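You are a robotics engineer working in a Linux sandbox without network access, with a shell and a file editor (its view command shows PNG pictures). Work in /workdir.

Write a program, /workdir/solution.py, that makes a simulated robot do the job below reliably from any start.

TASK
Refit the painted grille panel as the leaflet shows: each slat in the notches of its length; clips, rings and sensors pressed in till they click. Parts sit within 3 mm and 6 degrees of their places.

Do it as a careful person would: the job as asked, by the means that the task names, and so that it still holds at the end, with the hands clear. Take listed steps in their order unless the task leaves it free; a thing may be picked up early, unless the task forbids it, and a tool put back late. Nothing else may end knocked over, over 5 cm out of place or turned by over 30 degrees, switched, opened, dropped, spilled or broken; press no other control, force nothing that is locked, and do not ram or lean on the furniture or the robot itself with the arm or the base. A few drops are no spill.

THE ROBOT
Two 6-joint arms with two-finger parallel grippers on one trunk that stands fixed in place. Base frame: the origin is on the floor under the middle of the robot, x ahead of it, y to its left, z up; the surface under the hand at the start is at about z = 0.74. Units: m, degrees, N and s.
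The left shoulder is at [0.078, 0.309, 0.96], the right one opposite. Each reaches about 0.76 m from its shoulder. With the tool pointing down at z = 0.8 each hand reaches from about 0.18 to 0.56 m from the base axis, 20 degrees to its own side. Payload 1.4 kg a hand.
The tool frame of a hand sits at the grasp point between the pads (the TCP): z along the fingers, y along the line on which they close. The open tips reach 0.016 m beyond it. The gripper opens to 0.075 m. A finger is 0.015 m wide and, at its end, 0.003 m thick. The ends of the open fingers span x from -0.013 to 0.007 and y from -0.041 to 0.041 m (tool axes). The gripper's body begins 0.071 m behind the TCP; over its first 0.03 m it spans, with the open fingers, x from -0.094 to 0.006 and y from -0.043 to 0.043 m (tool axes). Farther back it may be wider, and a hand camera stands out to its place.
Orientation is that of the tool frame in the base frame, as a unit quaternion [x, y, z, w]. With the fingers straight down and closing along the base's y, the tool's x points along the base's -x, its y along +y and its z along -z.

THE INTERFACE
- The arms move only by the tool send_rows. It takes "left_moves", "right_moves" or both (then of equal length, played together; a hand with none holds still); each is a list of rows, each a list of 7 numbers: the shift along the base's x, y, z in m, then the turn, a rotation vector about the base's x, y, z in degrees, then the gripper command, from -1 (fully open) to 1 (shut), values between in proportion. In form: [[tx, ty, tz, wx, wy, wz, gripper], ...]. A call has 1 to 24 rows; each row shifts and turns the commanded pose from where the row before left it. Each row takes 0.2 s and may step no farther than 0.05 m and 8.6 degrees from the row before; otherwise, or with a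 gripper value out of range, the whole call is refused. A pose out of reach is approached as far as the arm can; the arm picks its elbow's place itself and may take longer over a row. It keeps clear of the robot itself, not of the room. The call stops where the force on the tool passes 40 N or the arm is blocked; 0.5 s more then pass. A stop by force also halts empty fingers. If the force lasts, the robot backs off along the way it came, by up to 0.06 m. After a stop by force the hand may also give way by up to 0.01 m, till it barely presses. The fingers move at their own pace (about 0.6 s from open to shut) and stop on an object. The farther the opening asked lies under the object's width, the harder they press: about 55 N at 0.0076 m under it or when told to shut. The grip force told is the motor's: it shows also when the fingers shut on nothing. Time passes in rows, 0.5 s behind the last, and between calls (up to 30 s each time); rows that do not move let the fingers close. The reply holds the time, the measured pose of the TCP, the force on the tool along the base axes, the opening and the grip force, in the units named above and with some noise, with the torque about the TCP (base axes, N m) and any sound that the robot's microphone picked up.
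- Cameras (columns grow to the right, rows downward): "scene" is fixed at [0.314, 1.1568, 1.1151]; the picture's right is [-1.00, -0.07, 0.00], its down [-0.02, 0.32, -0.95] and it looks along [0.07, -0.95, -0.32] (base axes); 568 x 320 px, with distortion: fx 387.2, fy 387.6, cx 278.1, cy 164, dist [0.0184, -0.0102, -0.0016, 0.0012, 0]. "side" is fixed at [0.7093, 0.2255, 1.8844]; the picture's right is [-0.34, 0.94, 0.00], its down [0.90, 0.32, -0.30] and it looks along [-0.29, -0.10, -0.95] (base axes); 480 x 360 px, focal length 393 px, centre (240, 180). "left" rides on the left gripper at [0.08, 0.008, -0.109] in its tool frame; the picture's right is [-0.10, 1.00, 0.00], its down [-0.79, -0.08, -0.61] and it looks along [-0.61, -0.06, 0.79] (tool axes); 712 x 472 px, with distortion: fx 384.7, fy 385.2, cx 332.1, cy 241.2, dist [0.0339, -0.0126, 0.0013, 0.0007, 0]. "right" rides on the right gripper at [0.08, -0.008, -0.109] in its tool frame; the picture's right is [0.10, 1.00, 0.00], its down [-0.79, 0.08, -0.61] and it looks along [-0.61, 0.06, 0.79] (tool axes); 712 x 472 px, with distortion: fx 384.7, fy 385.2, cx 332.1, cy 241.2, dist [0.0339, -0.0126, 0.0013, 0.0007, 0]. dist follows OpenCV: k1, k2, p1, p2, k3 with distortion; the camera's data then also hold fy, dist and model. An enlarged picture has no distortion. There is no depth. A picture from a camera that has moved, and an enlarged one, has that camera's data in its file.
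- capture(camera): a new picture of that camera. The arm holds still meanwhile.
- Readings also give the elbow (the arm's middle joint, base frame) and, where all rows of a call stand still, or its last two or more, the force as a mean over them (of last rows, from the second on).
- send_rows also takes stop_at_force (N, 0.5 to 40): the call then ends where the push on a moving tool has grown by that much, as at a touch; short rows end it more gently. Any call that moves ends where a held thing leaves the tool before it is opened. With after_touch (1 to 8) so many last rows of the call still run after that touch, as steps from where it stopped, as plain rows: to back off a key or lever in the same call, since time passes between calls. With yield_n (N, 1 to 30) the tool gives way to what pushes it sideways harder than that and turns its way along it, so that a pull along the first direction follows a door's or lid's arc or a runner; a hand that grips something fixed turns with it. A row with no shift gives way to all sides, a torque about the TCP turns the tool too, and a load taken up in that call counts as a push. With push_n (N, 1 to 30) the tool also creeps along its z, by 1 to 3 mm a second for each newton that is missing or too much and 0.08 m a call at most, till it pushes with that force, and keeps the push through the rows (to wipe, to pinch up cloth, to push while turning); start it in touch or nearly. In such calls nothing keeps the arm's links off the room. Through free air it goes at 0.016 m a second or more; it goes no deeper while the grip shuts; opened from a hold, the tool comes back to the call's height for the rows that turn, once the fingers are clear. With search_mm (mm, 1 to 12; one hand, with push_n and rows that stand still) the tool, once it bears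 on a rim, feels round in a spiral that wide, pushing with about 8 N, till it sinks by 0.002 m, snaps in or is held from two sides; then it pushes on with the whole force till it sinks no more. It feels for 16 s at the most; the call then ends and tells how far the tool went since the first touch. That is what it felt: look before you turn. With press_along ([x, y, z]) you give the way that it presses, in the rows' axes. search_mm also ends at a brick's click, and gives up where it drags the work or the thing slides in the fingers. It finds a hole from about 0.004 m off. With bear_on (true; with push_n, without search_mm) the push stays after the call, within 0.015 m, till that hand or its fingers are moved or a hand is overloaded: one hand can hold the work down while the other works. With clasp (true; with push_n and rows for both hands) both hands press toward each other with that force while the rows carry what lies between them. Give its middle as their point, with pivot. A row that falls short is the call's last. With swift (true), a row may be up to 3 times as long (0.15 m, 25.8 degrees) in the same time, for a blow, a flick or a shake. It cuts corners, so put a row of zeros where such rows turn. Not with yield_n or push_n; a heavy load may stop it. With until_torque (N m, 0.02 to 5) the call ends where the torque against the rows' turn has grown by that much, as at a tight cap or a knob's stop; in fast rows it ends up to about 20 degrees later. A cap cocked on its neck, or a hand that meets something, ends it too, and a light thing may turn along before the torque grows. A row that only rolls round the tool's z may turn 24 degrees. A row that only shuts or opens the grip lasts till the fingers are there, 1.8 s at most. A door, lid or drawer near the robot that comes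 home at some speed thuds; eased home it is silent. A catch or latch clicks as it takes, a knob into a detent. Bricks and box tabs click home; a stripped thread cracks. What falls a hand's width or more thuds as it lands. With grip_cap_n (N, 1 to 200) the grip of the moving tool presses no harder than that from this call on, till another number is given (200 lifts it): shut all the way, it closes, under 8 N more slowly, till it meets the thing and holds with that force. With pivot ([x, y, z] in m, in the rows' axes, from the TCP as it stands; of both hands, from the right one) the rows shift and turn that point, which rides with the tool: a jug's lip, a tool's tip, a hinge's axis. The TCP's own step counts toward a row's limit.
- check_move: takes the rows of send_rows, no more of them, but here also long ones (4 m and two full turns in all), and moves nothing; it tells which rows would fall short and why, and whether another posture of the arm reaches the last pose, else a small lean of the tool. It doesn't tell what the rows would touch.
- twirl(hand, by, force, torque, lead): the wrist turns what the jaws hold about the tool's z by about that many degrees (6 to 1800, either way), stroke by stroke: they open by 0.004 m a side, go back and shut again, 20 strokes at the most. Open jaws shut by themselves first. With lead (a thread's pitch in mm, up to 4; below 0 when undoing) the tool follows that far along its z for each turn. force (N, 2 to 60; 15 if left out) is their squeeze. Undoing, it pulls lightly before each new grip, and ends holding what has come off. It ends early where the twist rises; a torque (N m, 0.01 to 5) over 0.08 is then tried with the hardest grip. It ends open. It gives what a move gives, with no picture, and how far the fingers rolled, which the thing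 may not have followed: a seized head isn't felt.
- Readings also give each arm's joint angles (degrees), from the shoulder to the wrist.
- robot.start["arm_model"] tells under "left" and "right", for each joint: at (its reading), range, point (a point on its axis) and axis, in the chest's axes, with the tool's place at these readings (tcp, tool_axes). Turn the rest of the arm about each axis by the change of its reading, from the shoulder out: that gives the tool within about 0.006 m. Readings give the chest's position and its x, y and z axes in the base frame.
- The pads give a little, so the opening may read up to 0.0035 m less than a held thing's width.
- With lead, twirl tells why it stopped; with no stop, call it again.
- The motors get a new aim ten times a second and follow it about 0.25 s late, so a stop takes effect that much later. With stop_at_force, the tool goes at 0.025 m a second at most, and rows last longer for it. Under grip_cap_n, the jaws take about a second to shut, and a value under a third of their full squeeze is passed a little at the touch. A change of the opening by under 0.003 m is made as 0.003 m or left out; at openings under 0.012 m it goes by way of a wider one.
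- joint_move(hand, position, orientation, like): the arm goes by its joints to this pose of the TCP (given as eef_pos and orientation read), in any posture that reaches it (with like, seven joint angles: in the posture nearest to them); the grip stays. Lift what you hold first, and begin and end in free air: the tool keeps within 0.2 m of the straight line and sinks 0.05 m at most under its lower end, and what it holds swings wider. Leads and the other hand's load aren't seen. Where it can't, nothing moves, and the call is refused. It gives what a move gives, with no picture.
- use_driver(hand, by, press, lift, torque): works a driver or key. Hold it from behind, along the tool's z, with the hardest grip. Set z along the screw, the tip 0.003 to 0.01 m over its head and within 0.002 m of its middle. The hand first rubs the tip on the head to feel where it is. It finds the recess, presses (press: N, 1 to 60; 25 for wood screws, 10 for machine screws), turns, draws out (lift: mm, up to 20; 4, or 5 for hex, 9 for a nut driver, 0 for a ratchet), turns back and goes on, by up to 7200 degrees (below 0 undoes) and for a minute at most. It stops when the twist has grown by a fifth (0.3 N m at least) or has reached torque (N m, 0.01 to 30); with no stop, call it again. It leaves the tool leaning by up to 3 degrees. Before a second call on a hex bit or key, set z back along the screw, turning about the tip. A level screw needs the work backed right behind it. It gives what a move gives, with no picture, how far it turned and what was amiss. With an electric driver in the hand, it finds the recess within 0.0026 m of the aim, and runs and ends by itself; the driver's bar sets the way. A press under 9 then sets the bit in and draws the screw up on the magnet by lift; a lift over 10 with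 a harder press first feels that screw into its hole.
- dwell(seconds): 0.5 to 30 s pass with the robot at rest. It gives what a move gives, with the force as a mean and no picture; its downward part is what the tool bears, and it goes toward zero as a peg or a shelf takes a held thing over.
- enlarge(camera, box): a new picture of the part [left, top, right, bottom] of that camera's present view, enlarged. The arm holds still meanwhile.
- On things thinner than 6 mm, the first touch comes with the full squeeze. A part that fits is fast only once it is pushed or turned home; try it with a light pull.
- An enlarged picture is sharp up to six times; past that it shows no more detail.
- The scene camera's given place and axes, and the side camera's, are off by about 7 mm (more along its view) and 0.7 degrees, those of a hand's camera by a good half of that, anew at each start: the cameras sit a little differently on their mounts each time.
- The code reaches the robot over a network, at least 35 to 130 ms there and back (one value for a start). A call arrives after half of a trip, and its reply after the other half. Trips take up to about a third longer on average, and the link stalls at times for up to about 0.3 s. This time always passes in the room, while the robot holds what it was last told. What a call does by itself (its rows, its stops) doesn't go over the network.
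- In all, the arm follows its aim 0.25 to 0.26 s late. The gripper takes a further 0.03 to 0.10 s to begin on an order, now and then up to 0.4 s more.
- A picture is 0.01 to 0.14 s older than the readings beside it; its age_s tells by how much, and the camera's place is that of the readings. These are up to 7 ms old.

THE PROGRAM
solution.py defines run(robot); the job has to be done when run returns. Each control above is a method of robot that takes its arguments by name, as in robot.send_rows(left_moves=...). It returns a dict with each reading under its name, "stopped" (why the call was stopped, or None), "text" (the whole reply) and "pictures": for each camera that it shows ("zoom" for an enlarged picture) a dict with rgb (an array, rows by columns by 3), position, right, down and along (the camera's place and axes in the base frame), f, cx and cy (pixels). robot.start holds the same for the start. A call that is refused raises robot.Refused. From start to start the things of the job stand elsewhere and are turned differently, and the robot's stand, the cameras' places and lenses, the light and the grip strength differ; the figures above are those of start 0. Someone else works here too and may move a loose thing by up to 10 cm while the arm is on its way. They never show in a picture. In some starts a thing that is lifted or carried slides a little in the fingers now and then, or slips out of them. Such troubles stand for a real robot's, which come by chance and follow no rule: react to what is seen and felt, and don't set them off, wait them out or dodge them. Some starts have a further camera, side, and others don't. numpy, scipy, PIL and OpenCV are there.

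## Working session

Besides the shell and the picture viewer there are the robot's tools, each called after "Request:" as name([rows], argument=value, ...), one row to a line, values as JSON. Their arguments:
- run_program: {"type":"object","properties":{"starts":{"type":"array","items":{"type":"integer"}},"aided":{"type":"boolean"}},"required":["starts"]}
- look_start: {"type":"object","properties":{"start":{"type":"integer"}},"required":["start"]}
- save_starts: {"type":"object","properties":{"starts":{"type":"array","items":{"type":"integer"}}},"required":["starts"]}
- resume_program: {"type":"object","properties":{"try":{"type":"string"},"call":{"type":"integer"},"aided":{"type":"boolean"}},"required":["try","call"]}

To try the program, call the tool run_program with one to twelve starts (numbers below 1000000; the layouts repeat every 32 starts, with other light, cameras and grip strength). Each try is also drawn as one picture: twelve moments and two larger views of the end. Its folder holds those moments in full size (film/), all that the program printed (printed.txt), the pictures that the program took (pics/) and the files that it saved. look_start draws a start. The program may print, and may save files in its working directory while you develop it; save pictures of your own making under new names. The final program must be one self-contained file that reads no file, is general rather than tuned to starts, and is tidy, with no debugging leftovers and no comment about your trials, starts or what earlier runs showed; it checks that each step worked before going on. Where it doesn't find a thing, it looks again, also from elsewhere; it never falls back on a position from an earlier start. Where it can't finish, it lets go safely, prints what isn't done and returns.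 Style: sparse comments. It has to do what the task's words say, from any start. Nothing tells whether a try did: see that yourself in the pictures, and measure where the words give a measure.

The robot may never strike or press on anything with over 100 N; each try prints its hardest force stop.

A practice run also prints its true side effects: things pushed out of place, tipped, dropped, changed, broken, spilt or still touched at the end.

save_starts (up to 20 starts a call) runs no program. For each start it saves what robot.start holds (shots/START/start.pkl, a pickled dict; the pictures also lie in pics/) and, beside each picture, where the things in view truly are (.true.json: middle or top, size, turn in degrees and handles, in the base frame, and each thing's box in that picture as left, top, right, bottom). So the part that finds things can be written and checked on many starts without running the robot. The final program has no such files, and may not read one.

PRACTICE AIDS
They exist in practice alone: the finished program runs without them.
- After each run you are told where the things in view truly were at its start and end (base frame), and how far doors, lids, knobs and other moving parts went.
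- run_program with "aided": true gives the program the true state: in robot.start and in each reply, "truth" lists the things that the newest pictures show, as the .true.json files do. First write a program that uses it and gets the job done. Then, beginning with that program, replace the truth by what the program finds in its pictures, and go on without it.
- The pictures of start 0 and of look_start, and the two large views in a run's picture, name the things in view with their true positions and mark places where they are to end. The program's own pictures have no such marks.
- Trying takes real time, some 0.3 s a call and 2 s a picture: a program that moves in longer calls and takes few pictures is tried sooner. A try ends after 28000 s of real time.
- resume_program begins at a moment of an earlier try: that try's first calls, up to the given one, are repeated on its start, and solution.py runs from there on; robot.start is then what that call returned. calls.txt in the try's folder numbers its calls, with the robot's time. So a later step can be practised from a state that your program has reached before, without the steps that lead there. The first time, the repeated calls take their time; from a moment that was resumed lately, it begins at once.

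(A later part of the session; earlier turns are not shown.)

```bash
cd /workdir; cat src/g_bench.py src/h_grasp.py
```

```text
# ---------------------------------------------------------------- what is known of the bench

class Bench:
    """The arms, and all that their cameras have shown."""

    def __init__(self, robot):
        chest = frame(robot.start["chest axes"], robot.start["chest position"])
        self.robot = robot
        self.calibration = Calibration({side: Chain(robot.start["arm_model"][side], chest) for side in ("left", "right")})
        self.arms = [Arm(robot, side, self.calibration) for side in ("left", "right")]
        self.parts = []
        self.refuted = []
        self.parked = set()
        self.leaflet = None
        self.blocks = []
        self.fixed = None
        self.table = None
        self.surveyed = False
        self.greys = {arm.side: [] for arm in self.arms}

    def from_base(self, T):
        return inv(self.calibration.panel()) @ T

    def fixtures(self):
        unknown = (box_shape((570, 950), (-250, 600), (740, 900)), self.from_base(np.eye(4)))
        return [(PANEL, np.eye(4)), (STAND, self.from_base(np.eye(4))), unknown if self.leaflet is None else (LEAFLET, self.leaflet)] + self.blocks

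    def placed(self, but=None):
        return [(part.shape, part.T) for part in self.parts if part is not but]

    def relief(self, but=None):
        if not self.surveyed:
            return Relief(self.fixtures() + [(box_shape((-750, 650), (-900, 900), (-30, 50)), np.eye(4))])
        if self.fixed is None:
            self.fixed = Relief(self.fixtures())
        return Relief(self.placed(but), self.fixed)

    def outline_of(self, arm):
        points = hand_points(arm.opening if arm.load is None else arm.width, arm.mount[:3, 3])
        if arm.load is None:
            return points
        load = apply(arm.hold, arm.load.shape.points)
        return np.vstack([points, np.c_[load, np.zeros(len(load))]])

    def travel(self, arm, goal, opening=0.0):
        for other in self.arms:
            if other is not arm:
                self.park(other)
        self.parked.discard(arm.side)
        self.follow(arm, goal, opening)

    def follow(self, arm, goal, opening=0.0):
        relief = self.relief(arm.load)
        if arm.load is None:
            depth = relief.depth(arm.tool[None], self.outline_of(arm), 2)[0]
            if depth > -3 * MM:
                arm.withdraw(raised(arm.tool, depth + 12 * MM))
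            arm.opening = opening
        for _ in range(3):
            legs = route(arm, goal, self.outline_of(arm), relief)
            if legs is None:
                break
            stopped = arm.send(arm.steps(legs))
            arm.error = np.zeros(6)
            miss = gap(arm.tool, goal)
            note("travel", arm.side, (goal[:3, 3] / MM).round(), "miss", (miss[:3] / MM).round(1), (miss[3:] / DEG).round(1), stopped)
            if norm(miss[:3]) < 15 * MM and norm(miss[3:]) < 6 * DEG:
                return
            note("SHORT", stopped)
            if stopped not in (None, "out of reach"):
                arm.move(raised(arm.tool, 30 * MM))
        arm.failures.append(goal)
        raise Trouble("the hand finds no clear way")

    def park(self, arm):
        if arm.side not in self.parked:
            outward = np.sign(arm.chain.base[1])
            self.follow(arm, self.calibration.tool(arm.side, np.array([55 * outward, -5, 95, 85, 0, 0]) * DEG))
            self.parked.add(arm.side)

    def look(self, arm):
        view = arm.look()
        if arm.load is not None:
            arm.load.T = arm.tool @ arm.hold
        view.located = self.locate(arm, view)
        self.greys[arm.side] += filter(None, [view.table_grey()])
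        view.grey = np.median(self.greys[arm.side][-9:] or [view.grey])
        return view

    def locate(self, arm, view):
        """Finds the panel in a view, which tells where the hand truly is and sharpens the calibration."""
        cov = self.calibration.doubt(arm.side, arm.q)
        doubt = np.sqrt(np.trace(cov[:3, :3])) + 0.3 * np.sqrt(np.trace(cov[3:, 3:]))
        start = np.eye(4)
        if doubt > 12 * MM:
            share, start = sight_panel(view, span(12 * DEG if self.calibration.views else np.pi, 3 * DEG))
            note("paint", round(share, 2))
            if share < 0.12:
                return False
            start = refine([view], PANEL, start, 4 * cov, view.eye, self.placed(), ((16, 8), (12, 6)), np.eye(4)).T
            guesses = np.diag([3 * MM] * 3 + [0.7 * DEG] * 3) ** 2
        else:
            guesses = 2 * cov
        fit = pin_down([view], PANEL, start, 4 * cov, view.eye, self.placed(), 0.8, np.eye(4), guesses)
        note("locate", arm.side, "doubt", round(doubt / MM, 1), "score", round(fit.score, 2), fit.count, "off", (gap(view.T, inv(fit.T) @ view.T) / ([MM] * 3 + [DEG] * 3)).round(2))
        if fit.count < 40 or fit.score < 0.7:
            return False
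        view.T = inv(fit.T) @ view.T
        self.calibration.add(arm.side, arm.q, view.T, fit.cov)
        arm.error = gap(self.calibration.tool(arm.side, arm.q), view.T @ inv(arm.mount))
        return True

    def view_of(self, targets, distance, arms=None, unlike=(), axis=(0, 0, 0)):
        """A view of some points by the arm that has the best one, from another side (of axis) than the views in unlike."""
        targets = np.reshape(targets, (-1, 3))
        relief, options = self.relief(), []
        across = np.eye(3) - np.outer(axis, axis)
        for arm in arms or self.arms:
            poses, cost = viewpoints(arm, targets, distance, self.outline_of(arm), relief)
            cameras = poses @ arm.mount
            for view in unlike:
                turned = np.linalg.norm(gap(view.T, cameras)[:, 3:], axis=1)
                parallax = np.arccos(np.clip(unit((cameras[:, :3, 3] - targets.mean(0)) @ across) @ unit((view.eye - targets.mean(0)) @ across), -1, 1))
                cost = cost + 5 * np.maximum(1 - turned / (70 * DEG), 0) + 6 * np.maximum(1 - parallax / (35 * DEG), 0)
            options.append((cost.min() + 2 * (arm.side in self.parked), arm, poses[cost.argmin()]))
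        cost, arm, T = min(options, key=lambda option: option[0])
        if not np.isfinite(cost):
            raise Trouble("no camera can be brought there")
        self.travel(arm, T)
        return self.look(arm)

    def measure_mounts(self):
        for arm in self.arms:
            picture = self.robot.start["pictures"][arm.side]
            for _ in range(3):
                mount, score = fit_fingers([View(picture, arm.nominal_mount)], arm.width)
                note("fingers", arm.side, round(score, 2), (gap(arm.nominal_mount, mount)[:3] / MM).round(1))
                if score > 0.7:
                    self.calibration.mounts[arm.side] = mount
                    break
                arm.move(shift(0.03, 0, 0.01) @ arm.tool)
                picture = arm.picture()
            arm.grip(0)

    def find_panel(self):
        for x, y in ((0.48, 0.15), (0.48, 0.4), (0.48, -0.1), (0.33, 0.15), (0.6, 0.15)):
            view = self.view_of(self.from_base(shift(x, y, 0.76))[:3, 3], 0.38, self.arms[:1] if y > 0 else self.arms[1:])
            if view.located:
                return view
        raise Trouble("the panel can't be found")

    def sweep(self, known):
        """Tool poses for each arm which, with the known views, show the whole table within reach."""
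        x, y = grid(np.arange(0.18, 0.8, 0.03), np.arange(-0.51, 0.79, 0.03)).T
        cells = self.from_base(shift(x, y, 0.75))[np.hypot(x - 0.06, np.abs(y) - 0.3) < 0.76, :3, 3]
        relief = self.relief()
        cells = cells[Relief(self.fixtures()).height(cells) < TABLE + 10 * MM]
        wanted = np.ones(len(cells)) - sum(sharpness(view, view.T[None], cells)[0] for view in known)
        azimuth, out, z, yaw, tilt = grid(span(66 * DEG, 11 * DEG), (0.26, 0.34, 0.42, 0.48), (-0.03, 0.03, 0.08), span(108 * DEG, 27 * DEG), span(15 * DEG, 15 * DEG)).T
        options, gains = [], []
        for arm in self.arms:
            poses = self.from_base(shift(*arm.chain.base) @ spin(azimuth) @ shift(out, 0, z) @ tool_turn(yaw, tilt))
            poses = poses[strain(arm, poses) < 1]
            poses = poses[relief.depth(poses, self.outline_of(arm), 3) < -20 * MM]
            options += [(arm, T) for T in poses]
            sample = arm.view(arm.lens)
            gains += [sharpness(sample, batch @ arm.mount, cells) for batch in batches(poses, 200)]
        gains, chosen = np.vstack(gains), []
        while len(chosen) < 20:
            worth = np.minimum(gains, np.maximum(wanted, 0)) @ np.maximum(wanted, 0)
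            if worth.max() < 2:
                break
            chosen.append(options[worth.argmax()])
            wanted = wanted - gains[worth.argmax()]
        return chosen

    def calibrate(self, arm):
        near = np.sign(self.from_base(shift(*arm.chain.base))[1, 3]) * (0.05 if arm.side == "left" else 0.14)
        views = []
        while sum(view.located for view in views) < 4 and len(views) < 8:
            views.append(self.view_of((0, near, 0), (0.33, 0.3, 0.24, 0.3)[len(views) % 4], [arm], views))
        return views

    def look_ahead(self, arm):
        """Views of the far side of the table, till one shows the leaflet."""
        views = []
        for aside, tilt in ((0, 15), (0.05, 25), (-0.05, 8)):
            self.travel(arm, self.from_base(shift(0.42, self.calibration.values[1] + aside, 0.93) @ tool_turn(0, tilt * DEG)))
            views.append(self.look(arm))
            self.leaflet = find_leaflet(views[-1])
            if self.leaflet is not None:
                break
        return views

    def visit(self, arm, poses):
        views = []
        while poses:
            apart = np.abs(self.calibration.angles(arm.side, np.array(poses))[0] - arm.q).max(1)
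            with contextlib.suppress(Trouble):
                self.travel(arm, poses.pop(apart.argmin()))
                views.append(self.look(arm))
        return views

    def survey(self):
        self.measure_mounts()
        self.scan([self.find_panel()] + self.calibrate(self.arms[0]) + self.look_ahead(self.arms[0]))
        sure = [part.middle[:2] for part in self.parts if part.score > 0.7]
        self.table = ConvexHull(np.vstack(sure + [PANEL.hull[:, :2]])).equations

    def scan(self, views, fallen=()):
        """Adds to some views till they show the whole table, and takes stock of what lies on it."""
        stations = self.sweep(views)
        for arm in self.arms:
            if sum(side == arm.side for side, *_ in self.calibration.views) < 3:
                views += self.calibrate(arm)
            views += self.visit(arm, [T for owner, T in stations if owner is arm])
        for view in views:
            if not view.located:
                view.T = self.calibration.tool(*view.source) @ self.calibration.mount(view.source[0])
        corners = self.from_base(shift(*grid((0.15, 0.8), (-0.53, 0.8), [0]).T))[:, :2, 3]
        self.blocks, self.fixed = [], None
        evidence = Evidence(views, corners.min(0), corners.max(0), TABLE, self.fixtures())
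        self.blocks = evidence.blocks()
        for part in self.parts:
            part.score *= 1 if part.astray else 0.6
        self.take_stock(find_parts(views, evidence, [family for family in FAMILIES if self.lacking(family)], self.fixtures(), fallen))
        self.surveyed = True
        keep("survey%d" % _REC.n, dict(views=[pack(v) for v in views], values=self.calibration.values, mounts=self.calibration.mounts))

    def lacking(self, family):
        return sum(len(kind.seats) for kind in family) - sum(part.kind in family and part.seat is not None for part in self.parts)

    def loose(self, family):
        return [part for part in self.parts if part.kind in family and part.seat is None]

    def take_stock(self, found):
        """Adds newly seen parts, and keeps the surest of each family. What a close look has refuted counts for less."""
        for part in found:
            part.score *= 0.6 ** sum(other.kind.width == part.kind.width and overlap(part, other) > 0.6 for other in self.refuted)
        seated = [part for part in self.parts if part.seat is not None]
        loose = distinct(found + self.loose(KINDS))
        self.parts = seated + [part for family in FAMILIES for part in [part for part in loose if part.kind in family][:self.lacking(family)]]
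        note("stock", [(part.kind.name[:9], round(float(part.score), 2), *(part.middle[:2] / MM).round().astype(int).tolist()) for part in self.loose(KINDS)])


# ---------------------------------------------------------------- choosing how to hold a part

TIP_CORNERS = np.array([(6.3, 0, 16), (-7.3, 0, 16)]) * MM
PADS = np.array([-0.5, 0, 12]) * MM
DETOUR = 9.0


@functools.lru_cache(None)
def grips(kind):
    """Ways to hold a part: the tool's poses in its frame, and what each costs. The steep ones suit a part that isn't upright."""
    tilts = np.r_[np.arange(-54, 61, 3), -144, -132, -90, -72, 72, 90, 108, 120, 129, 135, 141, 147, 156] if kind.round else np.arange(-36, 55, 6)
    tilt, slide = grid(tilts * DEG, kind.slides).T
    G = tool_turn(0.0, tilt)
    across = -0.5 + 5.3 * np.sin(np.clip(1.8 * tilt, -np.pi / 2, np.pi / 2))
    G[:, 0, 3] = -slide - (G[:, 0, 0] * across + G[:, 0, 2] * 16) * MM
    G[:, 2, 3] = kind.floor - apply(G, TIP_CORNERS)[..., 2].min(1)
    steep = np.abs(tilt) > 65 * DEG
    G[steep, :3, 3] = (kind.floor + 4 * MM) * UP - G[steep, :3, :3] @ PADS
    return G, ((np.abs(tilt) - steep * np.pi / 2) / (40 * DEG)) ** 2 + np.abs(slide - kind.slides[0]) / (40 * MM) + 2.5 * (tilt < -25 * DEG)


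def stances(kind, T, G, leans=(0,), twists=(0,)):
    """Tool poses that hold a part at T in each way G: from all its like sides, leaning and twisted by these degrees."""
    if kind.round and np.abs(T[..., 2, 2]).min() > 0.9:
        sides, leans, twists = np.arange(36) * 10, (0,), (0,)
    else:
        sides = (0, 180)
        T = T @ spin(np.arctan2(T[..., 2, 1], T[..., 2, 0])) if kind.round else T
    side, lean, twist = grid(sides, leans, twists).T * DEG
    poses = T[..., None, None, :, :] @ spin(side) @ G[:, None]
    if lean.any() or twist.any():
        pads = shift(*np.moveaxis(apply(poses, PADS), -1, 0))
        level = pads @ spin(np.arctan2(poses[..., 1, 1], poses[..., 0, 1]))
        poses = level @ spin(twist) @ turn(1, lean) @ inv(level) @ poses
    return poses, np.abs(lean) / (5 * DEG) + np.minimum(np.abs(twist), 45 * DEG) / (6 * DEG)


def berth(arm, poses, opening, relief):
    """What it costs to have the hand at these poses; infinite where it can't be."""
    flat, points = poses.reshape(-1, 4, 4), hand_points(opening, arm.mount[:3, 3])
    cost = strain(arm, flat)
    for level, price in ((0, np.inf), (1, 4.0), (2, 1.0), (3, 0.2)):
        open_ = np.isfinite(cost)
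        cost[open_] += np.where(relief.depth(flat[open_], points, level) > -0.8 * MM, price, 0)
    open_ = np.isfinite(cost)
    cost[open_] += 0.3 * strain(arm, shift(0, 0, 35 * MM) @ flat[open_])
    for T in arm.failures:
        cost += 3 * (np.linalg.norm(flat[:, :3, 3] - T[:3, 3], axis=1) < 50 * MM) * ((flat[:, :3, :3] * T[:3, :3]).sum((1, 2)) > 1 + 2 * np.cos(20 * DEG))
    return cost.reshape(poses.shape[:-2])


def best_of(cost, *others):
    """The least cost along the last axis, and what goes with it."""
    k = tuple(np.indices(cost.shape[:-1])) + (cost.argmin(-1),)
    return cost[k], *(other[k] for other in others)


def takings(arm, kind, T, G, relief, loose=True):
    """For a part at T and each way G: the cost, pose and opening at which the arm takes it best."""
    options = []
    awry = np.r_[15, 30, 45, 70, 90] if kind.round else np.r_[15, 30, 45]
    for margin, leans, twists in ((6, span(32, 8), (0,)), (13, span(24, 12), np.r_[awry, -awry])) if loose else ((6, (0,), (0,)),):
        opening = min(kind.width + 2 * margin * MM, OPEN)
        poses, cost = stances(kind, T, G, leans, twists)
        tips = hand_points(opening, np.zeros(3))
        foot = apply(T, kind.shape.hull)[..., 2].min(-1)[..., None, None]
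        rise = np.maximum(foot + 2.4 * MM - apply(poses, tips[tips[:, 2] > 15 * MM, :3])[..., 2].min(-1), 0)
        poses[..., 2, 3] += rise
        cost = cost + np.where(rise > 5 * MM, np.inf, rise / (2 * MM)) + berth(arm, poses, opening, relief) + (margin > 6)
        options.append((cost, poses, np.full(cost.shape, opening)))
    return best_of(*(np.concatenate(column, T.ndim - 1) for column in zip(*options)))


def puttings(arm, kind, T, G, relief, dips=(0,)):
    """For each way G that a part is held: the cost and pose at which the arm puts it at T best, dipped by such degrees."""
    poses, cost = stances(kind, T, G, span(6, 2))
    poses = np.concatenate([poses @ shift(*PADS) @ turn(1, dip * DEG) @ shift(*-PADS) for dip in dips], -3)
    cost = np.concatenate([4 * cost + abs(dip) for dip in dips])
    return best_of(cost + berth(arm, poses, kind.width + 4 * MM, relief), poses)


def pushings(arm, part, relief):
    """The cost and pose at which the arm's fingertips bear best on a part's top, and their opening."""
    opening = 45 * MM if part.kind is RING else 0.0
    tilt = np.arange(-15, 36, 5) * DEG
    G = tool_turn(0.0, tilt)
    G[:, 0, 3] = -(G[:, 0, 0] * (-0.5 + np.clip(tilt / (2 * DEG), -5, 5)) + G[:, 0, 2] * 16) * MM
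    G[:, 2, 3] = part.shape.hull[:, 2].max() - apply(G, TIP_CORNERS)[..., 2].min(1)
    poses = stances(part.kind, part.T, G)[0]
    cost = berth(arm, poses, opening, relief) + (tilt[:, None] / (15 * DEG)) ** 2
    return *best_of(cost.ravel(), poses.reshape(-1, 4, 4)), opening


def squared(kind, hold):
    """A part's pose in the tool frame once the pads have centred it and turned it square to them."""
    if kind.round:
        R = turn_onto(hold[:3, 2], hold[:3, 2] * (1, 0, 1))
    else:
        R = turn_onto(hold[:3, 1], hold[:3, 1] * (0, 1, 0))
    hold = shift(*PADS) @ pose(R) @ shift(*-PADS) @ hold
    return shift(0, -hold[1, 3], 0) @ hold
```

```bash
cd /workdir; cat src/i_hands.py
```

```text
# ---------------------------------------------------------------- taking and putting parts

AIMS = grid(span(4 * MM, 0.4 * MM), span(4 * MM, 0.4 * MM))


def way_out(tool, height):
    """The tool's pose once it has risen, along its pads, till the fingertips are at this height."""
    up = unit(UP - tool[:3, 1] * tool[2, 1])
    return shift(*up * (height - apply(tool, TIP_CORNERS)[:, 2].min())) @ tool


def enters(tips):
    """How likely a part whose tip comes down at each of tips is to enter a seat that lies at each of AIMS."""
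    return 1 / (1 + (np.linalg.norm(tips[..., None, :] - AIMS, axis=-1) / (1.4 * MM)) ** 6)


class Hands(Bench):
    def others(self, part):
        return self.fixtures() + self.placed(part)

    def refute(self, part):
        self.refuted.append(part)
        raise Gone(part, "isn't where it was")

    def identify(self, part, kinds):
        """Tells a slat's length from a view that shows both of its ends."""
        views = []
        for _ in range(3):
            views.append(self.view_of(part.middle + grid((-0.15, 0.15), (-0.02, 0.02), [0]) @ spin(heading(part.T[:3, 0]))[:3, :3].T, 0.27, unlike=views))
            best, *rest = sorted((fit_resting(views[-1], kind, part.T, self.others(part), 10 * MM) for kind in kinds), key=lambda seen: -seen.score)
            note("identify", [(s.kind.name, round(s.score, 2), round(s.sight, 2)) for s in [best] + rest])
            keep("ident%d" % _REC.n, (pack(views[-1]), best.kind.name, best.T))
            if best.score < 0.4:
                self.refute(part)
            part.kind, part.T = best.kind, raised(best.T, part.T[2, 3] - best.T[2, 3])
            if best.sight > 0.97 and all(best.score > 1.12 * other.score for other in rest):
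                return
        raise Gone(part, "can't be told from the others")

    def spot(self, arm, part):
        """Measures a resting part from close by. Its apparent size mends the hand's height."""
        view = self.look(arm)
        rise = 1.5 if part.kind.round else 0.3 if view.located or part.kind in SLATS else 2
        seen = fit_resting(view, part.kind, part.T, self.others(part), 12 * MM, rise * MM)
        note("spot", part.kind.name, round(seen.score, 2), getattr(seen, "dev", ""), "moved", ((seen.middle - part.middle) / MM).round(1), view.located)
        keep("spot%d" % _REC.n, (pack(view), part.kind.name, seen.T, part.T))
        if seen.edges < 0.5 or seen.score < 0.25:
            arm.failures.append(arm.tool)
            self.refute(part)
        higher = seen.middle[2] - part.middle[2]
        part.T, part.score = raised(seen.T, -higher), max(seen.score, part.score)
        arm.error[2] -= higher

    def approach(self, arm, part, prices):
        """Brings the open hand over a part. prices: what each grip will cost afterwards. Returns the pose to grip at."""
        G, own = grips(part.kind)
        limit = np.inf
        for look in range(4):
            cost, poses, openings = takings(arm, part.kind, part.T, G, self.relief())
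            cost = cost + own + prices
            if not cost.min() < limit:
                break
            limit = min(limit, cost.min() + 5)
            k = (cost + look * np.linalg.norm(gap(arm.tool, poses)[:, 3:], axis=1) / (5 * DEG)).argmin()
            hover = way_out(poses[k], max(part.corners[:, 2].max() + 14 * MM, TALLEST + 3 * MM))
            miss = gap(arm.tool, hover)
            note("take", arm.side, part.kind.name, "cost", round(cost[k], 1), "tilt", attitude(poses[k]), "miss", (miss / UNITS).round(1))
            if look and norm(miss[:3]) < 14 * MM and norm(miss[3:]) < 12 * DEG:
                if openings[k] != arm.opening:
                    arm.grip(openings[k])
                arm.settle(hover, 1.2 * MM, tries=2)
                return poses[k]
            self.travel(arm, hover, openings[k])
            self.spot(arm, part)
        raise Trouble(f"a {part.kind.name} can't be reached as planned")

    def take(self, arm, part, prices):
        goal = self.approach(arm, part, prices)
        hover, opening = arm.tool, arm.opening
        blocked = arm.move(goal, pace=10 * MM) or gap(goal, arm.tool)[2] > 6 * MM
        if not blocked:
            arm.settle(goal, 1.0 * MM, tries=2)
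            note("at part", (gap(arm.tool, goal) / UNITS).round(1))
            arm.grip(0)
            note("gripped", round(arm.width / MM, 1))
        if blocked or not -4.5 * MM < arm.width - part.kind.width < 0.4 * MM:
            arm.grip(opening)
            arm.withdraw(hover)
            arm.failures.append(goal)
            raise Gone(part, "wasn't gripped")
        hold = squared(part.kind, inv(arm.tool) @ part.T)
        arm.load, arm.hold, arm.origin = part, hold @ spin(np.pi * (hold[0, 0] > 0)), arm.tool
        arm.move(raised(arm.tool, 25 * MM), pace=10 * MM)
        self.check_hold(arm, first=True)

    def check_hold(self, arm, first=False):
        """Measures how the part lies in the hand, and where the hand is."""
        view, part = self.look(arm), arm.load
        tool = view.T @ inv(arm.mount)
        pads, start = apply(tool, PADS), tool @ arm.hold
        if part.kind.round:
            sigma = np.array([1.5 * MM, 0.5 * MM, 1.2 * MM, 0.7 * DEG, 2 * DEG, 0.7 * DEG])
        else:
            sigma = np.array([1.0 * MM, 0.4 * MM, 0.3 * MM, 0.4 * DEG, 0.2 * DEG, 0.5 * DEG])
        fit = refine([view], part.shape, start, scatter(tool, sigma * (1 if first else 0.5)), pads, self.others(part))
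        if fit.score < 0.6:
            swivel = 8 if part.kind.round else 1 if part.kind in SLATS else 4
            slid = pin_down([view], part.shape, start, scatter(tool, (4 * MM, 0.6 * MM, 3 * MM, DEG, swivel * DEG, DEG)), pads, self.others(part), 0.9)
            note("SLID?", round(fit.score, 2), fit.count, round(slid.score, 2), slid.count)
            if slid.score > max(fit.score + 0.2, 0.55) and slid.count > 0.6 * fit.count:
                fit = slid
        note("hold", round(fit.score, 2), fit.count, (gap(shift(*PADS), inv(tool) @ fit.T @ inv(arm.hold) @ shift(*PADS)) / UNITS).round(1), "width", round(arm.width / MM, 1), view.located)
        keep("hold%d" % _REC.n, (pack(view), part.kind.name, fit.T, start))
        if fit.score < 0.33:
            arm.failures.append(arm.origin)
            raise Trouble(f"a {part.kind.name} lies askew in the fingers")
        part.T, arm.hold = fit.T, inv(tool) @ fit.T
        tell(self, part)  # dev

    def present(self, arm, place, posed, dip=0):
        """Brings the held part to posed(its pose at place), and returns that pose at place, dipped by so many degrees at most."""
        part, target = arm.load, None
        relief = self.relief(part)
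        for look in range(4):
            if target is None or np.isinf(berth(arm, raised(target, 3.5 * MM)[None] @ inv(arm.hold), part.kind.width + 4 * MM, relief)[0]):
                cost, poses = puttings(arm, part.kind, raised(place, 2.5 * MM), inv(arm.hold)[None], relief, span(dip, 3))
                note("put", round(cost[0], 1), attitude(poses[0]))
                if np.isinf(cost[0]):
                    arm.failures.append(arm.origin)
                    raise Trouble(f"a {part.kind.name} can't be put in place with this hold")
                target = poses[0] @ arm.hold
                target[:3, 3] = place[:3, 3]
            goal = posed(target) @ inv(arm.hold)
            miss = gap(arm.tool, goal)
            note("present", "miss", (miss / UNITS).round(1))
            if look and norm(miss[:3]) < 6 * MM and norm(miss[3:]) < 3 * DEG:
                break
            if norm(miss[:3]) < 20 * MM and norm(miss[3:]) < 15 * DEG:
                arm.move(goal)
            else:
                self.travel(arm, goal)
            self.check_hold(arm)
        return target

    def lay_in(self, arm, seat):
        """A long part goes in with the end under the camera first, and is then swung till the other end drops."""
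        kind = arm.load.kind
        end = shift(kind.ends[1, 0] + (6 if kind in SLATS else 12.25) * MM)
        short, back = (3, -4) if kind in SLATS else (0, 0)
        entry, turns = kind.entry / MM, np.arange(18) * np.pi / 3

        def posed(target, height=entry + 6, pitch=2.5, along=short, aside=0.0, swing=0.0):
            return target @ end @ shift(along * MM, aside * MM, height * MM) @ spin(swing * DEG) @ turn(1, -pitch * DEG) @ inv(end)

        circling = np.linspace(0.6, 2.4, 18) * [np.sin(turns) * (kind is TRIM), np.cos(turns)]
        first = [(entry + 2,), (entry - 1,), (entry - 3,)] + [(entry - 4 - k / 6, 2.5, short + a, b) for k, (a, b) in enumerate(circling.T)]
        swings = np.linspace(0.7, 1.4, 18) * np.cos(turns) * (1 if kind in SLATS else 1.6)
        lowering = np.linspace((max(entry - 9, -1), 2), (-3, -0.7), 18)
        second = [(entry - 7,), (entry - 7, 2.5, back)] + [(*low, back, 0, swing) for low, swing in zip(lowering, swings)] + [(-3, -0.3, 0), (-4, 0, 0)]
        for _ in range(3):
            target = self.present(arm, seat, posed)
            arm.move(posed(target, entry + 4) @ inv(arm.hold))
            arm.settle(posed(target, entry + 2) @ inv(arm.hold), 0.7 * MM, tries=3)
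            poses = [posed(target, *stance) @ inv(arm.hold) for stance in first + second]
            stopped = arm.trace(poses)
            height = gap(target @ inv(arm.hold), arm.tool)[2]
            note("HEIGHT", kind.name, round(height / MM, 1), (gap(target, arm.load.T) / UNITS).round(1), arm.force)
            tell(self, arm.load)  # dev
            if not stopped:
                arm.trace([poses[-1], raised(arm.tool, -1 * MM)])
                if height < 4 * MM:
                    return
            arm.withdraw(raised(arm.tool, kind.entry + 8 * MM - height))
        arm.failures.append(arm.tool)
        raise Trouble(f"a {kind.name} won't go in")

    def sink(self, arm, goal, heights):
        """Lowers the hand towards goal by stages, circling a little, for as long as it follows. Returns its height over goal."""
        s = np.linspace(0, 1, 9)
        circling = 0.9 * MM * np.sin(np.pi * s) * [np.cos(3 * np.pi * s), np.sin(3 * np.pi * s)]
        for high, low in zip(heights, heights[1:]):
            stopped = arm.trace(shift(*circling, high + s * (low - high)) @ goal)
            height = gap(goal, arm.tool)[2]
            note("    sink", round(low / MM, 1), (gap(goal, arm.tool) / UNITS).round(1), arm.force)
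            if stopped or height > low + 2.6 * MM:
                break
        if not stopped and height > low + 1.5 * MM:
            arm.trace([raised(goal, low), raised(goal, height - 1 * MM)])
        return height

    def feel_in(self, arm, seat):
        """A round part is dipped where its seat is likeliest to be, given where earlier dips met the rim."""
        kind = arm.load.kind
        belief = 1 / (1 + (AIMS ** 2).sum(1) / (1.6 * MM) ** 2) ** 2
        heights = np.r_[kind.entry + 2 * MM, np.linspace(kind.entry - 5 * MM, 0.5 * MM, 1 + int(np.ceil((kind.entry - 5.5 * MM) / (5 * MM))))]
        for dip in range(12):
            if dip % 3 == 0:
                target = self.present(arm, seat, lambda target: raised(target, kind.entry + 7 * MM), dip=9)
            aim = AIMS[(enters(AIMS) @ belief).argmax()]
            goal = shift(*aim) @ target @ inv(arm.hold)
            arm.move(raised(goal, kind.entry + 3.5 * MM))
            arm.settle(raised(goal, heights[0]), 0.7 * MM, tries=3)
            note("  dip", dip, (aim / MM).round(1), (gap(goal, arm.tool) / UNITS).round(1))
            height = self.sink(arm, goal, heights)
            note("HEIGHT", kind.name, round(height / MM, 1))
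            tell(self, arm.load)  # dev
            if height < (kind.entry - 5 * MM if kind.clicks else 4 * MM):
                return
            belief *= 1 - 0.9 * enters(arm.load.T[:2, 3] - seat[:2, 3])
            arm.move(raised(arm.tool, kind.entry + 3.5 * MM - height))
        arm.failures.append(arm.tool)
        raise Trouble(f"a {kind.name} won't go in")

    def push(self, part, force):
        """Presses with the fingertips on a part that stands in its seat. Returns whether it clicked."""
        relief = self.relief(part)
        options = [(*pushings(arm, part, relief), arm) for arm in self.arms]
        cost, goal, opening, arm = min(options, key=lambda option: option[0] + (option[3].side in self.parked))
        note("push", arm.side, round(cost, 1), attitude(goal))
        if np.isinf(cost):
            raise Trouble(f"a {part.kind.name} can't be pressed")
        hover = raised(goal, 22 * MM)
        self.travel(arm, hover, opening)
        if not self.sits(part, [self.look(arm)]):
            self.confirm(part)
            self.travel(arm, hover, opening)
            self.look(arm)
        arm.move(raised(goal, 10 * MM))
        arm.settle(raised(goal, 8 * MM), 0.8 * MM, tries=2)
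        arm.clicked = False
        arm.press(force)
        note("  pushed", (gap(goal, arm.tool) / UNITS).round(1), arm.clicked, arm.force)
        tell(self, part)  # dev
        arm.withdraw(hover)
        return arm.clicked

    def let_go(self, arm):
        part, arm.load = arm.load, None
        arm.grip(part.kind.width + 7 * MM)
        arm.withdraw(way_out(arm.tool, part.corners[:, 2].max() + 14 * MM))

    def put_back(self, arm):
        """Lays the held part down where it was taken."""
        part = arm.load
        self.travel(arm, raised(arm.origin, 30 * MM))
        sunk = max(TABLE - apply(arm.origin @ arm.hold, part.shape.hull)[:, 2].min(), 0)
        arm.move(raised(arm.origin, sunk + 4 * MM), pace=8 * MM)
        arm.move(raised(arm.origin, sunk), pace=2 * MM)
        self.let_go(arm)
        raise Gone(part, "was put back")

    def lay_down(self, arm, place):
        part = arm.load
        target = self.present(arm, place, lambda target: raised(target, 20 * MM), dip=30 * part.kind.round)
        target = raised(target, TABLE - apply(target, part.shape.hull)[:, 2].min())
        arm.move(raised(target, 3 * MM) @ inv(arm.hold), pace=8 * MM)
        arm.move(raised(target, -1 * MM) @ inv(arm.hold), pace=2 * MM)
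        note("  laid down", (gap(target, part.T) / UNITS).round(1), arm.force)
        self.let_go(arm)
        part.T, part.astray = place, False

    def sits(self, part, views):
        """Whether the views show the part in its seat, rather than on the rim or elsewhere."""
        kind, others = part.kind, self.others(part)
        sigma = (MM, MM, 2 * MM, 2 * DEG, 2 * DEG, DEG) if kind.round else (0.6 * MM, 0.6 * MM, MM, 0.5 * DEG, 0.3 * DEG, 0.3 * DEG)
        seated = refine(views, part.shape, part.T, scatter(part.T, sigma), None, others)
        sigma = (2 * MM, 2 * MM, 5 * MM, 5 * DEG, 5 * DEG, DEG) if kind.round else (2 * MM, 2 * MM, 4 * MM, 0.5 * DEG, 2 * DEG, 0.8 * DEG)
        free = pin_down(views, part.shape, part.T, scatter(part.T, sigma), part.middle, others)
        best = free if free.score > seated.score + 0.06 else seated
        like = np.mean([likeness(view, part.shape, best.T, others)[0] for view in views])
        note("SITS", kind.name, [(round(f.score, 2), f.count, round(kind.apart(f.T, part.T) / MM, 1)) for f in (seated, free)], round(like, 2), [v.located for v in views])
        keep("seat%d" % _REC.n, (pack(views[-1]), kind.name, best.T, part.T, [pack(v) for v in views[:-1]], [(p.kind.name, p.T) for p in self.parts if p is not part]))
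        tell(self, part)  # dev
        return best.score * like > 0.4 and kind.apart(best.T, part.T) < kind.entry / 2

    def confirm(self, part):
        """Looks at a part in its seat from two sides, and from a third if these leave a doubt."""
        views = []
        for _ in range(3):
            views.append(self.view_of(apply(part.T, 1.1 * part.shape.hull), 0.25, unlike=views, axis=part.T[:3, 0] * (not part.kind.round)))
            if len(views) > 1 and self.sits(part, views[-2:]):
                return
        raise Gone(part, "isn't in its seat")
```

```bash
cd /workdir; cat src/j_job.py; cat exp/job.py; cat harness.py; cat build.py
```

```text
# ---------------------------------------------------------------- the job

class Job(Hands):
    def open_seats(self, kind):
        taken = [part.seat for part in self.parts if part.kind is kind]
        return [k for k in range(len(kind.seats)) if k not in taken]

    def choose(self, parts):
        """The part to fit next: its cost, the part, the number of its seat, the arm and the price of each grip."""
        kind, relief = parts[0].kind, self.relief()
        G, own = grips(kind)
        seats = self.open_seats(kind)
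        around = self.relief(parts[0]) if parts[0].astray else relief
        puts = np.array([[puttings(arm, kind, kind.seats[k], G, around)[0] for k in seats] for arm in self.arms])
        takes = np.array([[takings(arm, kind, part.T, G, relief)[0] + own for part in parts] for arm in self.arms])
        costs = (takes[:, :, None] + puts[:, None]).min(3)
        pairs = list(zip(*linear_sum_assignment(np.minimum(costs.min(0), DETOUR + 1))))
        i, j = min(pairs, key=lambda pair: min(costs[:, pair[0], pair[1]].min(), DETOUR + 1 + takes[:, pair[0]].min()) - 5 * parts[pair[0]].score)
        k = costs[:, i, j].argmin()
        note("costs", costs.min(0).round(1).tolist(), i, j, k)
        return costs[k, i, j], parts[i], seats[j], self.arms[k], puts[k, j]

    def free_places(self, part, rest):
        """Poses on the table, among the parts' first places, with room for the part and the fingers."""
        kind, relief = part.kind, self.relief(part)
        points = grid(span(0.4, 0.02), span(0.6, 0.02))
        points = points[(points @ self.table[:, :2].T + self.table[:, 2]).max(1) < 0]
        room = cv2.distanceTransform((relief.maps[0] == 0).astype(np.uint8), cv2.DIST_L2, 3)
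        room = room[tuple(((points - relief.LOW) / MM).astype(int).T)] * MM
        points = thinned(points[room > min(0.07, 0.8 * room.max())], 14)
        yaws = [0.0] if len(yaws_of(kind, rest)) == 1 else np.arange(0, 360 if kind.round else 180, 30) * DEG
        places = np.array([shift(x, y, TABLE) @ spin(yaw) @ kind.rests[rest] for x, y in points for yaw in yaws])
        outline = np.c_[kind.shape.points, np.zeros(len(kind.shape.points))]
        return places[relief.depth(places, outline, 3) < 2 * MM]

    def staging(self, part, seat):
        """Where to lay a part down so that it can go on to its seat: the cost, the arm, the place and the price of each grip."""
        kind, relief = part.kind, self.relief(part)
        G, own = grips(kind)
        overturned = kind.round and part.T[2, 2] < -0.5
        places = self.free_places(part, -2 if overturned else 0)
        if not len(places):
            return np.inf, None, None, None
        puts = [np.minimum(puttings(arm, kind, kind.seats[seat], G, relief)[0], 30 if overturned else np.inf) for arm in self.arms]
        onward = np.min([(takings(arm, kind, places, G, relief, loose=False)[0] + own + put).min(1) for arm, put in zip(self.arms, puts)], 0)
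        best = np.argsort(onward)[:40]
        options = []
        for arm in self.arms:
            costs = takings(arm, kind, part.T, G, self.relief())[0] + own
            prices = np.full((len(best), len(G)), np.inf)
            able = np.isfinite(costs)
            if able.any():
                prices[:, able] = puttings(arm, kind, places[best], G[able], relief, span(24 * overturned, 12))[0]
            totals = (prices + costs).min(1) + 1.5 * onward[best]
            k = totals.argmin()
            options.append((totals[k], arm, places[best[k]], prices[k]))
            note("staging", arm.side, len(places), round(totals[k], 1), round(onward[best[k]], 1), (places[best[k]][:2, 3] / MM).round())
        return min(options, key=lambda option: option[0])

    def secure(self, part, seat, clicked=False):
        """Makes sure that a part which was put in its seat is home."""
        part.T, part.astray = part.kind.seats[seat], True
        if not part.kind.clicks:
            self.confirm(part)
        elif not any(self.push(part, force) or clicked for force in (27, 30, 30)):
            self.confirm(part)
            print(f"A {part.kind.name} looks home, but no click was heard.")
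        part.seat = seat
        for arm in self.arms:
            arm.failures.clear()

    def fit_one(self, family):
        """Takes a part to its seat or, where no one grip will do, to a better place on the table."""
        parts = sorted(self.loose(family), key=lambda part: (not part.astray, -part.score))
        first = parts[0]
        if first.astray or family is SLATS:
            parts = [first]
        if family is SLATS and not (first.astray and self.open_seats(first.kind)):
            self.identify(first, [kind for kind in SLATS if self.open_seats(kind)])
        for seat in self.open_seats(first.kind):
            if first.kind.apart(first.T, first.kind.seats[seat]) < first.kind.entry / 2:
                return self.secure(first, seat)
        cost, part, seat, arm, prices = self.choose(parts)
        if cost > DETOUR:
            detour, other, place, tolls = self.staging(part, seat)
            if detour < cost:
                self.take(other, part, tolls)
                return self.lay_down(other, place)
        if np.isinf(cost):
            raise Gone(part, "lies where it can't be taken")
        self.take(arm, part, prices)
        arm.clicked = False
        (self.feel_in if part.kind.round else self.lay_in)(arm, part.kind.seats[seat])
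        self.let_go(arm)
        self.secure(part, seat, arm.clicked)

    def search(self, family, lost, unlike):
        """Looks from three sides round where a part was last, and returns the views."""
        around, views = lost.middle, []
        for _ in range(3):
            views.append(self.view_of(np.r_[around[:2], TABLE] + grid((-0.1, 0.1), (-0.1, 0.1), [0]), 0.33, unlike=unlike + views))
        keep("search%d" % _REC.n, dict(views=[pack(v) for v in views], lost=(lost.kind.name, lost.T), truth=_REC.last.get("truth"), state=state_of(self)))
        evidence = Evidence(views, around[:2] - 0.18, around[:2] + 0.18, TABLE, self.fixtures())
        seats = [lost.kind.seats[k] for k in self.open_seats(lost.kind)]
        found = find_parts(views, evidence, [family], self.fixtures(), family)
        found += find_astray(views, lost.kind, around, seats, self.others(lost), self.relief())
        note("found", [(p.kind.name[:9], p.astray, round(float(p.score), 2), p.dev, (p.middle / MM).round().tolist(), round(angle_between(p.T[:3, 2], UP) / DEG)) for p in found])
        self.take_stock(found)
        return views

    def find_again(self, family, lost):
        """Looks round where a part was last, then over the whole table, then round there from elsewhere."""
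        views = []
        for widely in (False, True, False):
            if widely:
                self.scan([], family)
            else:
                views += self.search(family, lost, views)
            if sum(part.score > 0.5 for part in self.loose(family)) == self.lacking(family):
                break

    def fit_family(self, family):
        lost = None
        for _ in range(3 * self.lacking(family) + 12):
            try:
                for arm in self.arms:
                    if arm.load is not None:
                        self.put_back(arm)
                if lost is not None or not self.loose(family):
                    self.find_again(family, lost or Part(next(kind for kind in family if self.open_seats(kind)), np.eye(4)))
                    lost = None
                if not self.loose(family):
                    break
                self.fit_one(family)
            except Trouble as trouble:
                print(f"Trying again: {trouble}.")
                note("TROUBLE", trouble)
                if isinstance(trouble, Gone):
                    lost = trouble.part
                    tell(self, lost)  # dev
                    self.parts.remove(lost)
            save_state(self)  # dev
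            if not self.lacking(family):
                return
        raise Trouble(f"a {family[0].name if len(family) == 1 else 'slat'} can't be found or fitted")

    def leave(self):
        """Lays down whatever is held, and takes both hands clear."""
        for arm in sorted(self.arms, key=lambda arm: arm.side in self.parked):
            with contextlib.suppress(Trouble):
                if arm.load is not None:
                    self.put_back(arm)
            with contextlib.suppress(Trouble):
                self.park(arm)


def run(robot):
    job = Job(robot)
    try:
        job.survey()
        for family in FAMILIES:
            job.fit_family(family)
    except Trouble as trouble:
        print(f"Stopped: {trouble}.")
    finally:
        job.leave()
    undone = [f"{len(job.open_seats(kind))} x {kind.name}" for kind in KINDS if job.open_seats(kind)]
    print("Not fitted: " + ", ".join(undone) + "." if undone else "All parts are fitted.")
START = int(_os.getcwd().split("start")[-1]) if "start" in _os.getcwd() else 0


class Dropper(Job):
    """Dev only: lets parts fall on their way, to practise finding them again."""
    rng = np.random.default_rng(START)
    drops = {}

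    def present(self, arm, place, posed, dip=0):
        part = arm.load
        family = part.kind.width
        far = norm(part.T[:3, 3] - place[:3, 3]) > 0.06
        if far and self.drops.get(family, 0) < (5 if part.kind in SLATS else len(part.kind.seats) + 1) and self.rng.random() < 0.75 and any(place is s for s in part.kind.seats):
            self.drops[family] = self.drops.get(family, 0) + 1
            cost, poses = puttings(arm, part.kind, raised(place, 2.5 * MM), inv(arm.hold)[None], self.relief(part), span(dip, 3))
            steps = arm.steps(route(arm, posed(poses[0] @ arm.hold) @ inv(arm.hold), self.outline_of(arm), self.relief(part)))
            k = int(self.rng.uniform(0.25, 1.0) * len(steps))
            rows = [[*map(float, s[:3]), *map(float, s[3:] / DEG), 1.0 if i < k - 1 else 1 - 2 * min(part.kind.width + 0.008, OPEN) / OPEN] for i, s in enumerate(steps[:k + 1])]
            for batch in batches(rows, 24):
                arm.take(self.robot.send_rows(**{arm.side + "_moves": batch}))
            part.T, arm.load, arm.error = arm.tool @ arm.hold, None, np.zeros(6)
            arm.grip(part.kind.width + 0.008)
            note("DROPPED", part.kind.name, k, len(steps), (part.middle / MM).round())
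            raise Gone(part, "was dropped on purpose")
        return super().present(arm, place, posed, dip)

    def pretend(self, part):
        note("PRETEND", part.kind.name)
        part.seat = self.open_seats(part.kind)[0]
        if part not in self.parts:
            self.parts.append(part)

    def find_again(self, family, lost):
        self.search(family, lost, [])
        if sum(part.score > 0.45 for part in self.loose(family)) < self.lacking(family):
            self.pretend(Part(lost.kind, lost.kind.seats[self.open_seats(lost.kind)[0]]))
            self.take_stock([])

    def fit_one(self, family):
        try:
            super().fit_one(family)
        except Gone as gone:
            if "can't be taken" not in str(gone):
                raise
            self.pretend(gone.part)


def run(robot):
    import resource
    robot = begin(robot)
    job = (Dropper if START >= 3200 else Job)(robot)
    try:
        job.survey()
        save_state(job)
        for family in FAMILIES:
            try:
                job.fit_family(family)
            except Trouble as trouble:
                note("FAILED", trouble)
                print("FAILED", trouble)
                job.leave()
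    except Exception:
        note(_tb.format_exc())
        print("EXC")
    job.leave()
    note("cpu", _time.process_time(), "rss", resource.getrusage(resource.RUSAGE_SELF).ru_maxrss // 1024)


# ---------------------------------------------------------------- dev harness
import pickle as _pickle, time as _time, traceback as _tb, os as _os
_LOG = None
_REC = None


def note(*a):
    if _LOG is not None:
        with np.printoptions(suppress=True, linewidth=200):
            print("[%d %.0fs]" % (_REC.n, _REC.t), *a, file=_LOG, flush=True)


def keep(name, thing):
    if _LOG is not None:
        _pickle.dump(thing, open(name + ".pkl", "wb"))


class Recorder:
    def __init__(self, robot, n=0, first=None):
        self.robot, self.start, self.Refused, self.n, self.t = robot, first or robot.start, robot.Refused, n, 0
        self.file = open("calls.pkl", "wb")
        self.truth = {}
        self.last = robot.start
        _pickle.dump(("start", {}, self.start), self.file)

    def __getattr__(self, name):
        def call(**k):
            r = getattr(self.robot, name)(**k)
            self.n += 1
            self.t = r.get("time", self.t)
            self.last = r
            s = dict(r)
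            s["pictures"] = {c: {a: b for a, b in p.items() if a != "rgb"} for c, p in r.get("pictures", {}).items()}
            _pickle.dump((name, k, s), self.file)
            self.file.flush()
            return r
        return call


def begin(robot, n=0, first=None):
    global _LOG, _REC
    _LOG = open("log.txt", "w")
    _REC = Recorder(robot, n, first)
    return _REC


UNITS = np.array([MM] * 3 + [DEG] * 3)


def attitude(T):
    return round(np.degrees(np.arcsin(np.clip(-T[2, 0], -1, 1)))), round(np.degrees(np.arcsin(T[2, 1]))), round(heading(-T[:3, 0]) / DEG)


def pack(view):
    return dict(rgb=view.rgb, f=view.f[0], fy=view.f[1], cx=view.centre[0] + .5, cy=view.centre[1] + .5, dist=view.dist, T=view.T, rider=view.riders[0][1],
                width=2 * np.abs(view.riders[0][0].corners[0][:, 1]).min(), grey=view.grey, located=view.located)


def unpack(p):
    view = View(p, p["T"], [(hand_shape(p.get("width", 0.0)), p["rider"])], p.get("grey", 150.0))
    view.located = p.get("located", False)
    return view


def state_of(b):
    return dict(cal={k: getattr(b.calibration, k) for k in ("mounts", "views", "values", "spread")},
                parts=[(p.kind.name, p.T, p.score, p.seat, p.astray) for p in b.parts], parked=b.parked, leaflet=b.leaflet, greys=b.greys,
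                blocks=[shape.corners[0] / MM for shape, _ in b.blocks], n=_REC.n, extra={k: getattr(b, k) for k in ("table",) if hasattr(b, k)},
                arms=[dict(opening=a.opening, error=a.error, hold=a.hold, origin=a.origin, read=a.read, width=a.width, load=None if a.load is None else b.parts.index(a.load)) for a in b.arms])


def save_state(b):
    keep("state%d" % _REC.n, state_of(b))


def restore(b, state):
    for k, v in state["cal"].items():
        setattr(b.calibration, k, v)
    kinds = {k.name: k for k in KINDS}
    for name, T, score, seat, *more in state["parts"]:
        b.parts.append(Part(kinds[name], T, score, *more))
        b.parts[-1].seat = seat
    for corners in state["blocks"]:
        s = Shape()
        s.solid(corners)
        b.blocks.append((s.done(), np.eye(4)))
    b.parked, b.leaflet, b.greys, b.surveyed = state["parked"], state["leaflet"], state["greys"], True
    b.__dict__.update(state["extra"])
    for a, d in zip(b.arms, state["arms"]):
        a.opening, a.error, a.hold, a.load = d["opening"], d["error"], d["hold"], None if d["load"] is None else b.parts[d["load"]]
        if "read" in d:
            a.origin, a.read, a.width = d["origin"], d["read"], d["width"]
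            a.q = a.chain.angles(a.read)[0]
    return b


def first_of(folder):
    return _pickle.load(open(folder + "/calls.pkl", "rb"))[2]


def offline(folder, state):
    from types import SimpleNamespace
    if not isinstance(state, dict):
        state = _pickle.load(open(f"{folder}/state{state}.pkl", "rb"))
    b = Job(SimpleNamespace(start=first_of(folder), Refused=KeyError))
    return restore(b, state)


def load_state(cls, robot, folder, n):
    state = _pickle.load(open(f"{folder}/state{n}.pkl", "rb"))
    first = first_of(folder)
    robot = begin(robot, state["n"], first)
    b = cls(robot)
    restore(b, state)
    b.arms[0].take(robot.dwell(seconds=0.5))
    b.arms[1].take(robot.last)
    return b


def tell(b, part):
    truth = _REC.last.get("truth")
    if truth:
        things = truth["things"] if isinstance(truth, dict) else truth
        here = apply(b.calibration.panel(), part.middle)
        same = [t for t in things if t["name"] == part.kind.name]
        if same:
            t = min(same, key=lambda t: norm(np.array(t["centre"]) - here))
            axis = (b.calibration.panel() @ part.T)[:3]
            note("    truth-est", ((np.array(t["centre"]) - here) / MM).round(1), "z", t["centre"][2], "tilt", t["tilt"], "est", round(angle_between(axis[:, 2], UP) / DEG, 1),
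                 "yaw", "" if part.kind.round else round(wrap(t["yaw"] - heading(axis[:, 0]) / DEG + 90 * (part.kind is TRIM), 180), 1))
"""build.py [exp.py | final]: core.py for offline use; solution.py = core + harness + experiment, or the final program."""
import glob,sys,re
src=''.join(open(f).read() for f in sorted(glob.glob('/workdir/src/[a-z]_*.py')))
dev=src+open('/workdir/harness.py').read()
open('/workdir/core.py','w').write(dev)
if 'final' in sys.argv:
    out=''.join(l for l in src.splitlines(True) if not re.match(r'\s*(note|keep)\(',l) and not l.rstrip().endswith('# dev'))
    compile(out,'solution.py','exec')
    open('/workdir/solution.py','w').write(out)
elif len(sys.argv)>1:
    open('/workdir/solution.py','w').write(dev+'\n\n'+open(sys.argv[1]).read())
```

```bash
cd /workdir; ls *.py exp runs shots 2>/dev/null | tr '\n' ' '; echo; cat ed.py lg.sh; for r in runs/013_start*; do echo $r; grep -n "slipped" $r/log.txt | head -3; done
```

```text
ba0.py ba1.py build.py calls.py core.py crop.py devlib.py dv.py ed.py fing.py harness.py kin0.py kin1.py leaf.py meas.py mont.py off.py plot.py sh.py showlog.py solution.py t1.py t10.py t11.py t12.py t13.py t14.py t15.py t16.py t17.py t18.py t19.py t2.py t20.py t3.py t4.py t5.py t6.py t7.py t8.py t9.py tab.py vis0.py  exp: first.py job.py survey.py  runs: 002_start0 004_start0 005_start0 006_start0 006_start1 006_start7 007_start0 008_start0 009_start1 010_start0 010_start1 010_start2 010_start3 010_start4 010_start5 010_start6 010_start7 011_start0 011_start1 012_start0 012_start1 013_start0 013_start1 013_start2 013_start3 014_start0 014_start1 014_start3206 014_start3207 014_start3208 014_start3209 014_start4 014_start5  shots: 0 1 10 11 12 13 14 15 2 3 32 33 34 35 36 37 38 39 4 5 6 7 8 9 
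def sub(f,a,b,n=1):
    f='/workdir/'+f
    s=open(f).read(); assert a in s,(f,a); open(f,'w').write(s.replace(a,b) if n==0 else s.replace(a,b,n))
def func(f,name,new):
    """Replace a function or method by name."""
    import re
    f='/workdir/'+f
    s=open(f).read(); m=re.search(r'^( *)def '+name+r'\(',s,re.M); assert m,(f,name)
    ind=len(m[1]); e=re.search(r'\n+(?= {0,%d}[^ \n])'%ind,s[m.end():])
    end=m.end()+e.start() if e else len(s.rstrip('\n'))
    open(f,'w').write(s[:m.start()]+new.strip('\n')+s[end:])
#!/bin/bash
# lg.sh run from to [pattern to drop]
awk -v a=$2 -v b=$3 '{ if (match($0,/^\[[0-9]+/)) n=substr($0,2,RLENGTH-1)+0; if (n>=a && n<=b) print }' runs/$1/log.txt | grep -v -E "${4:-travel|locate|paint}" | sed -E 's/np.float64//g; s/array//g; s/ +/ /g; s/\[ /[/g; s/ \]/]/g; s/\. /.0 /g' | cut -c1-${W:-200}
runs/013_start0
69:[63 124s] GONE a long slat slipped out of the fingers [-81. -83.  32.]
runs/013_start1
132:[111 196s] GONE a longest slat slipped out of the fingers [40. -2. 23.]
runs/013_start2
runs/013_start3
```

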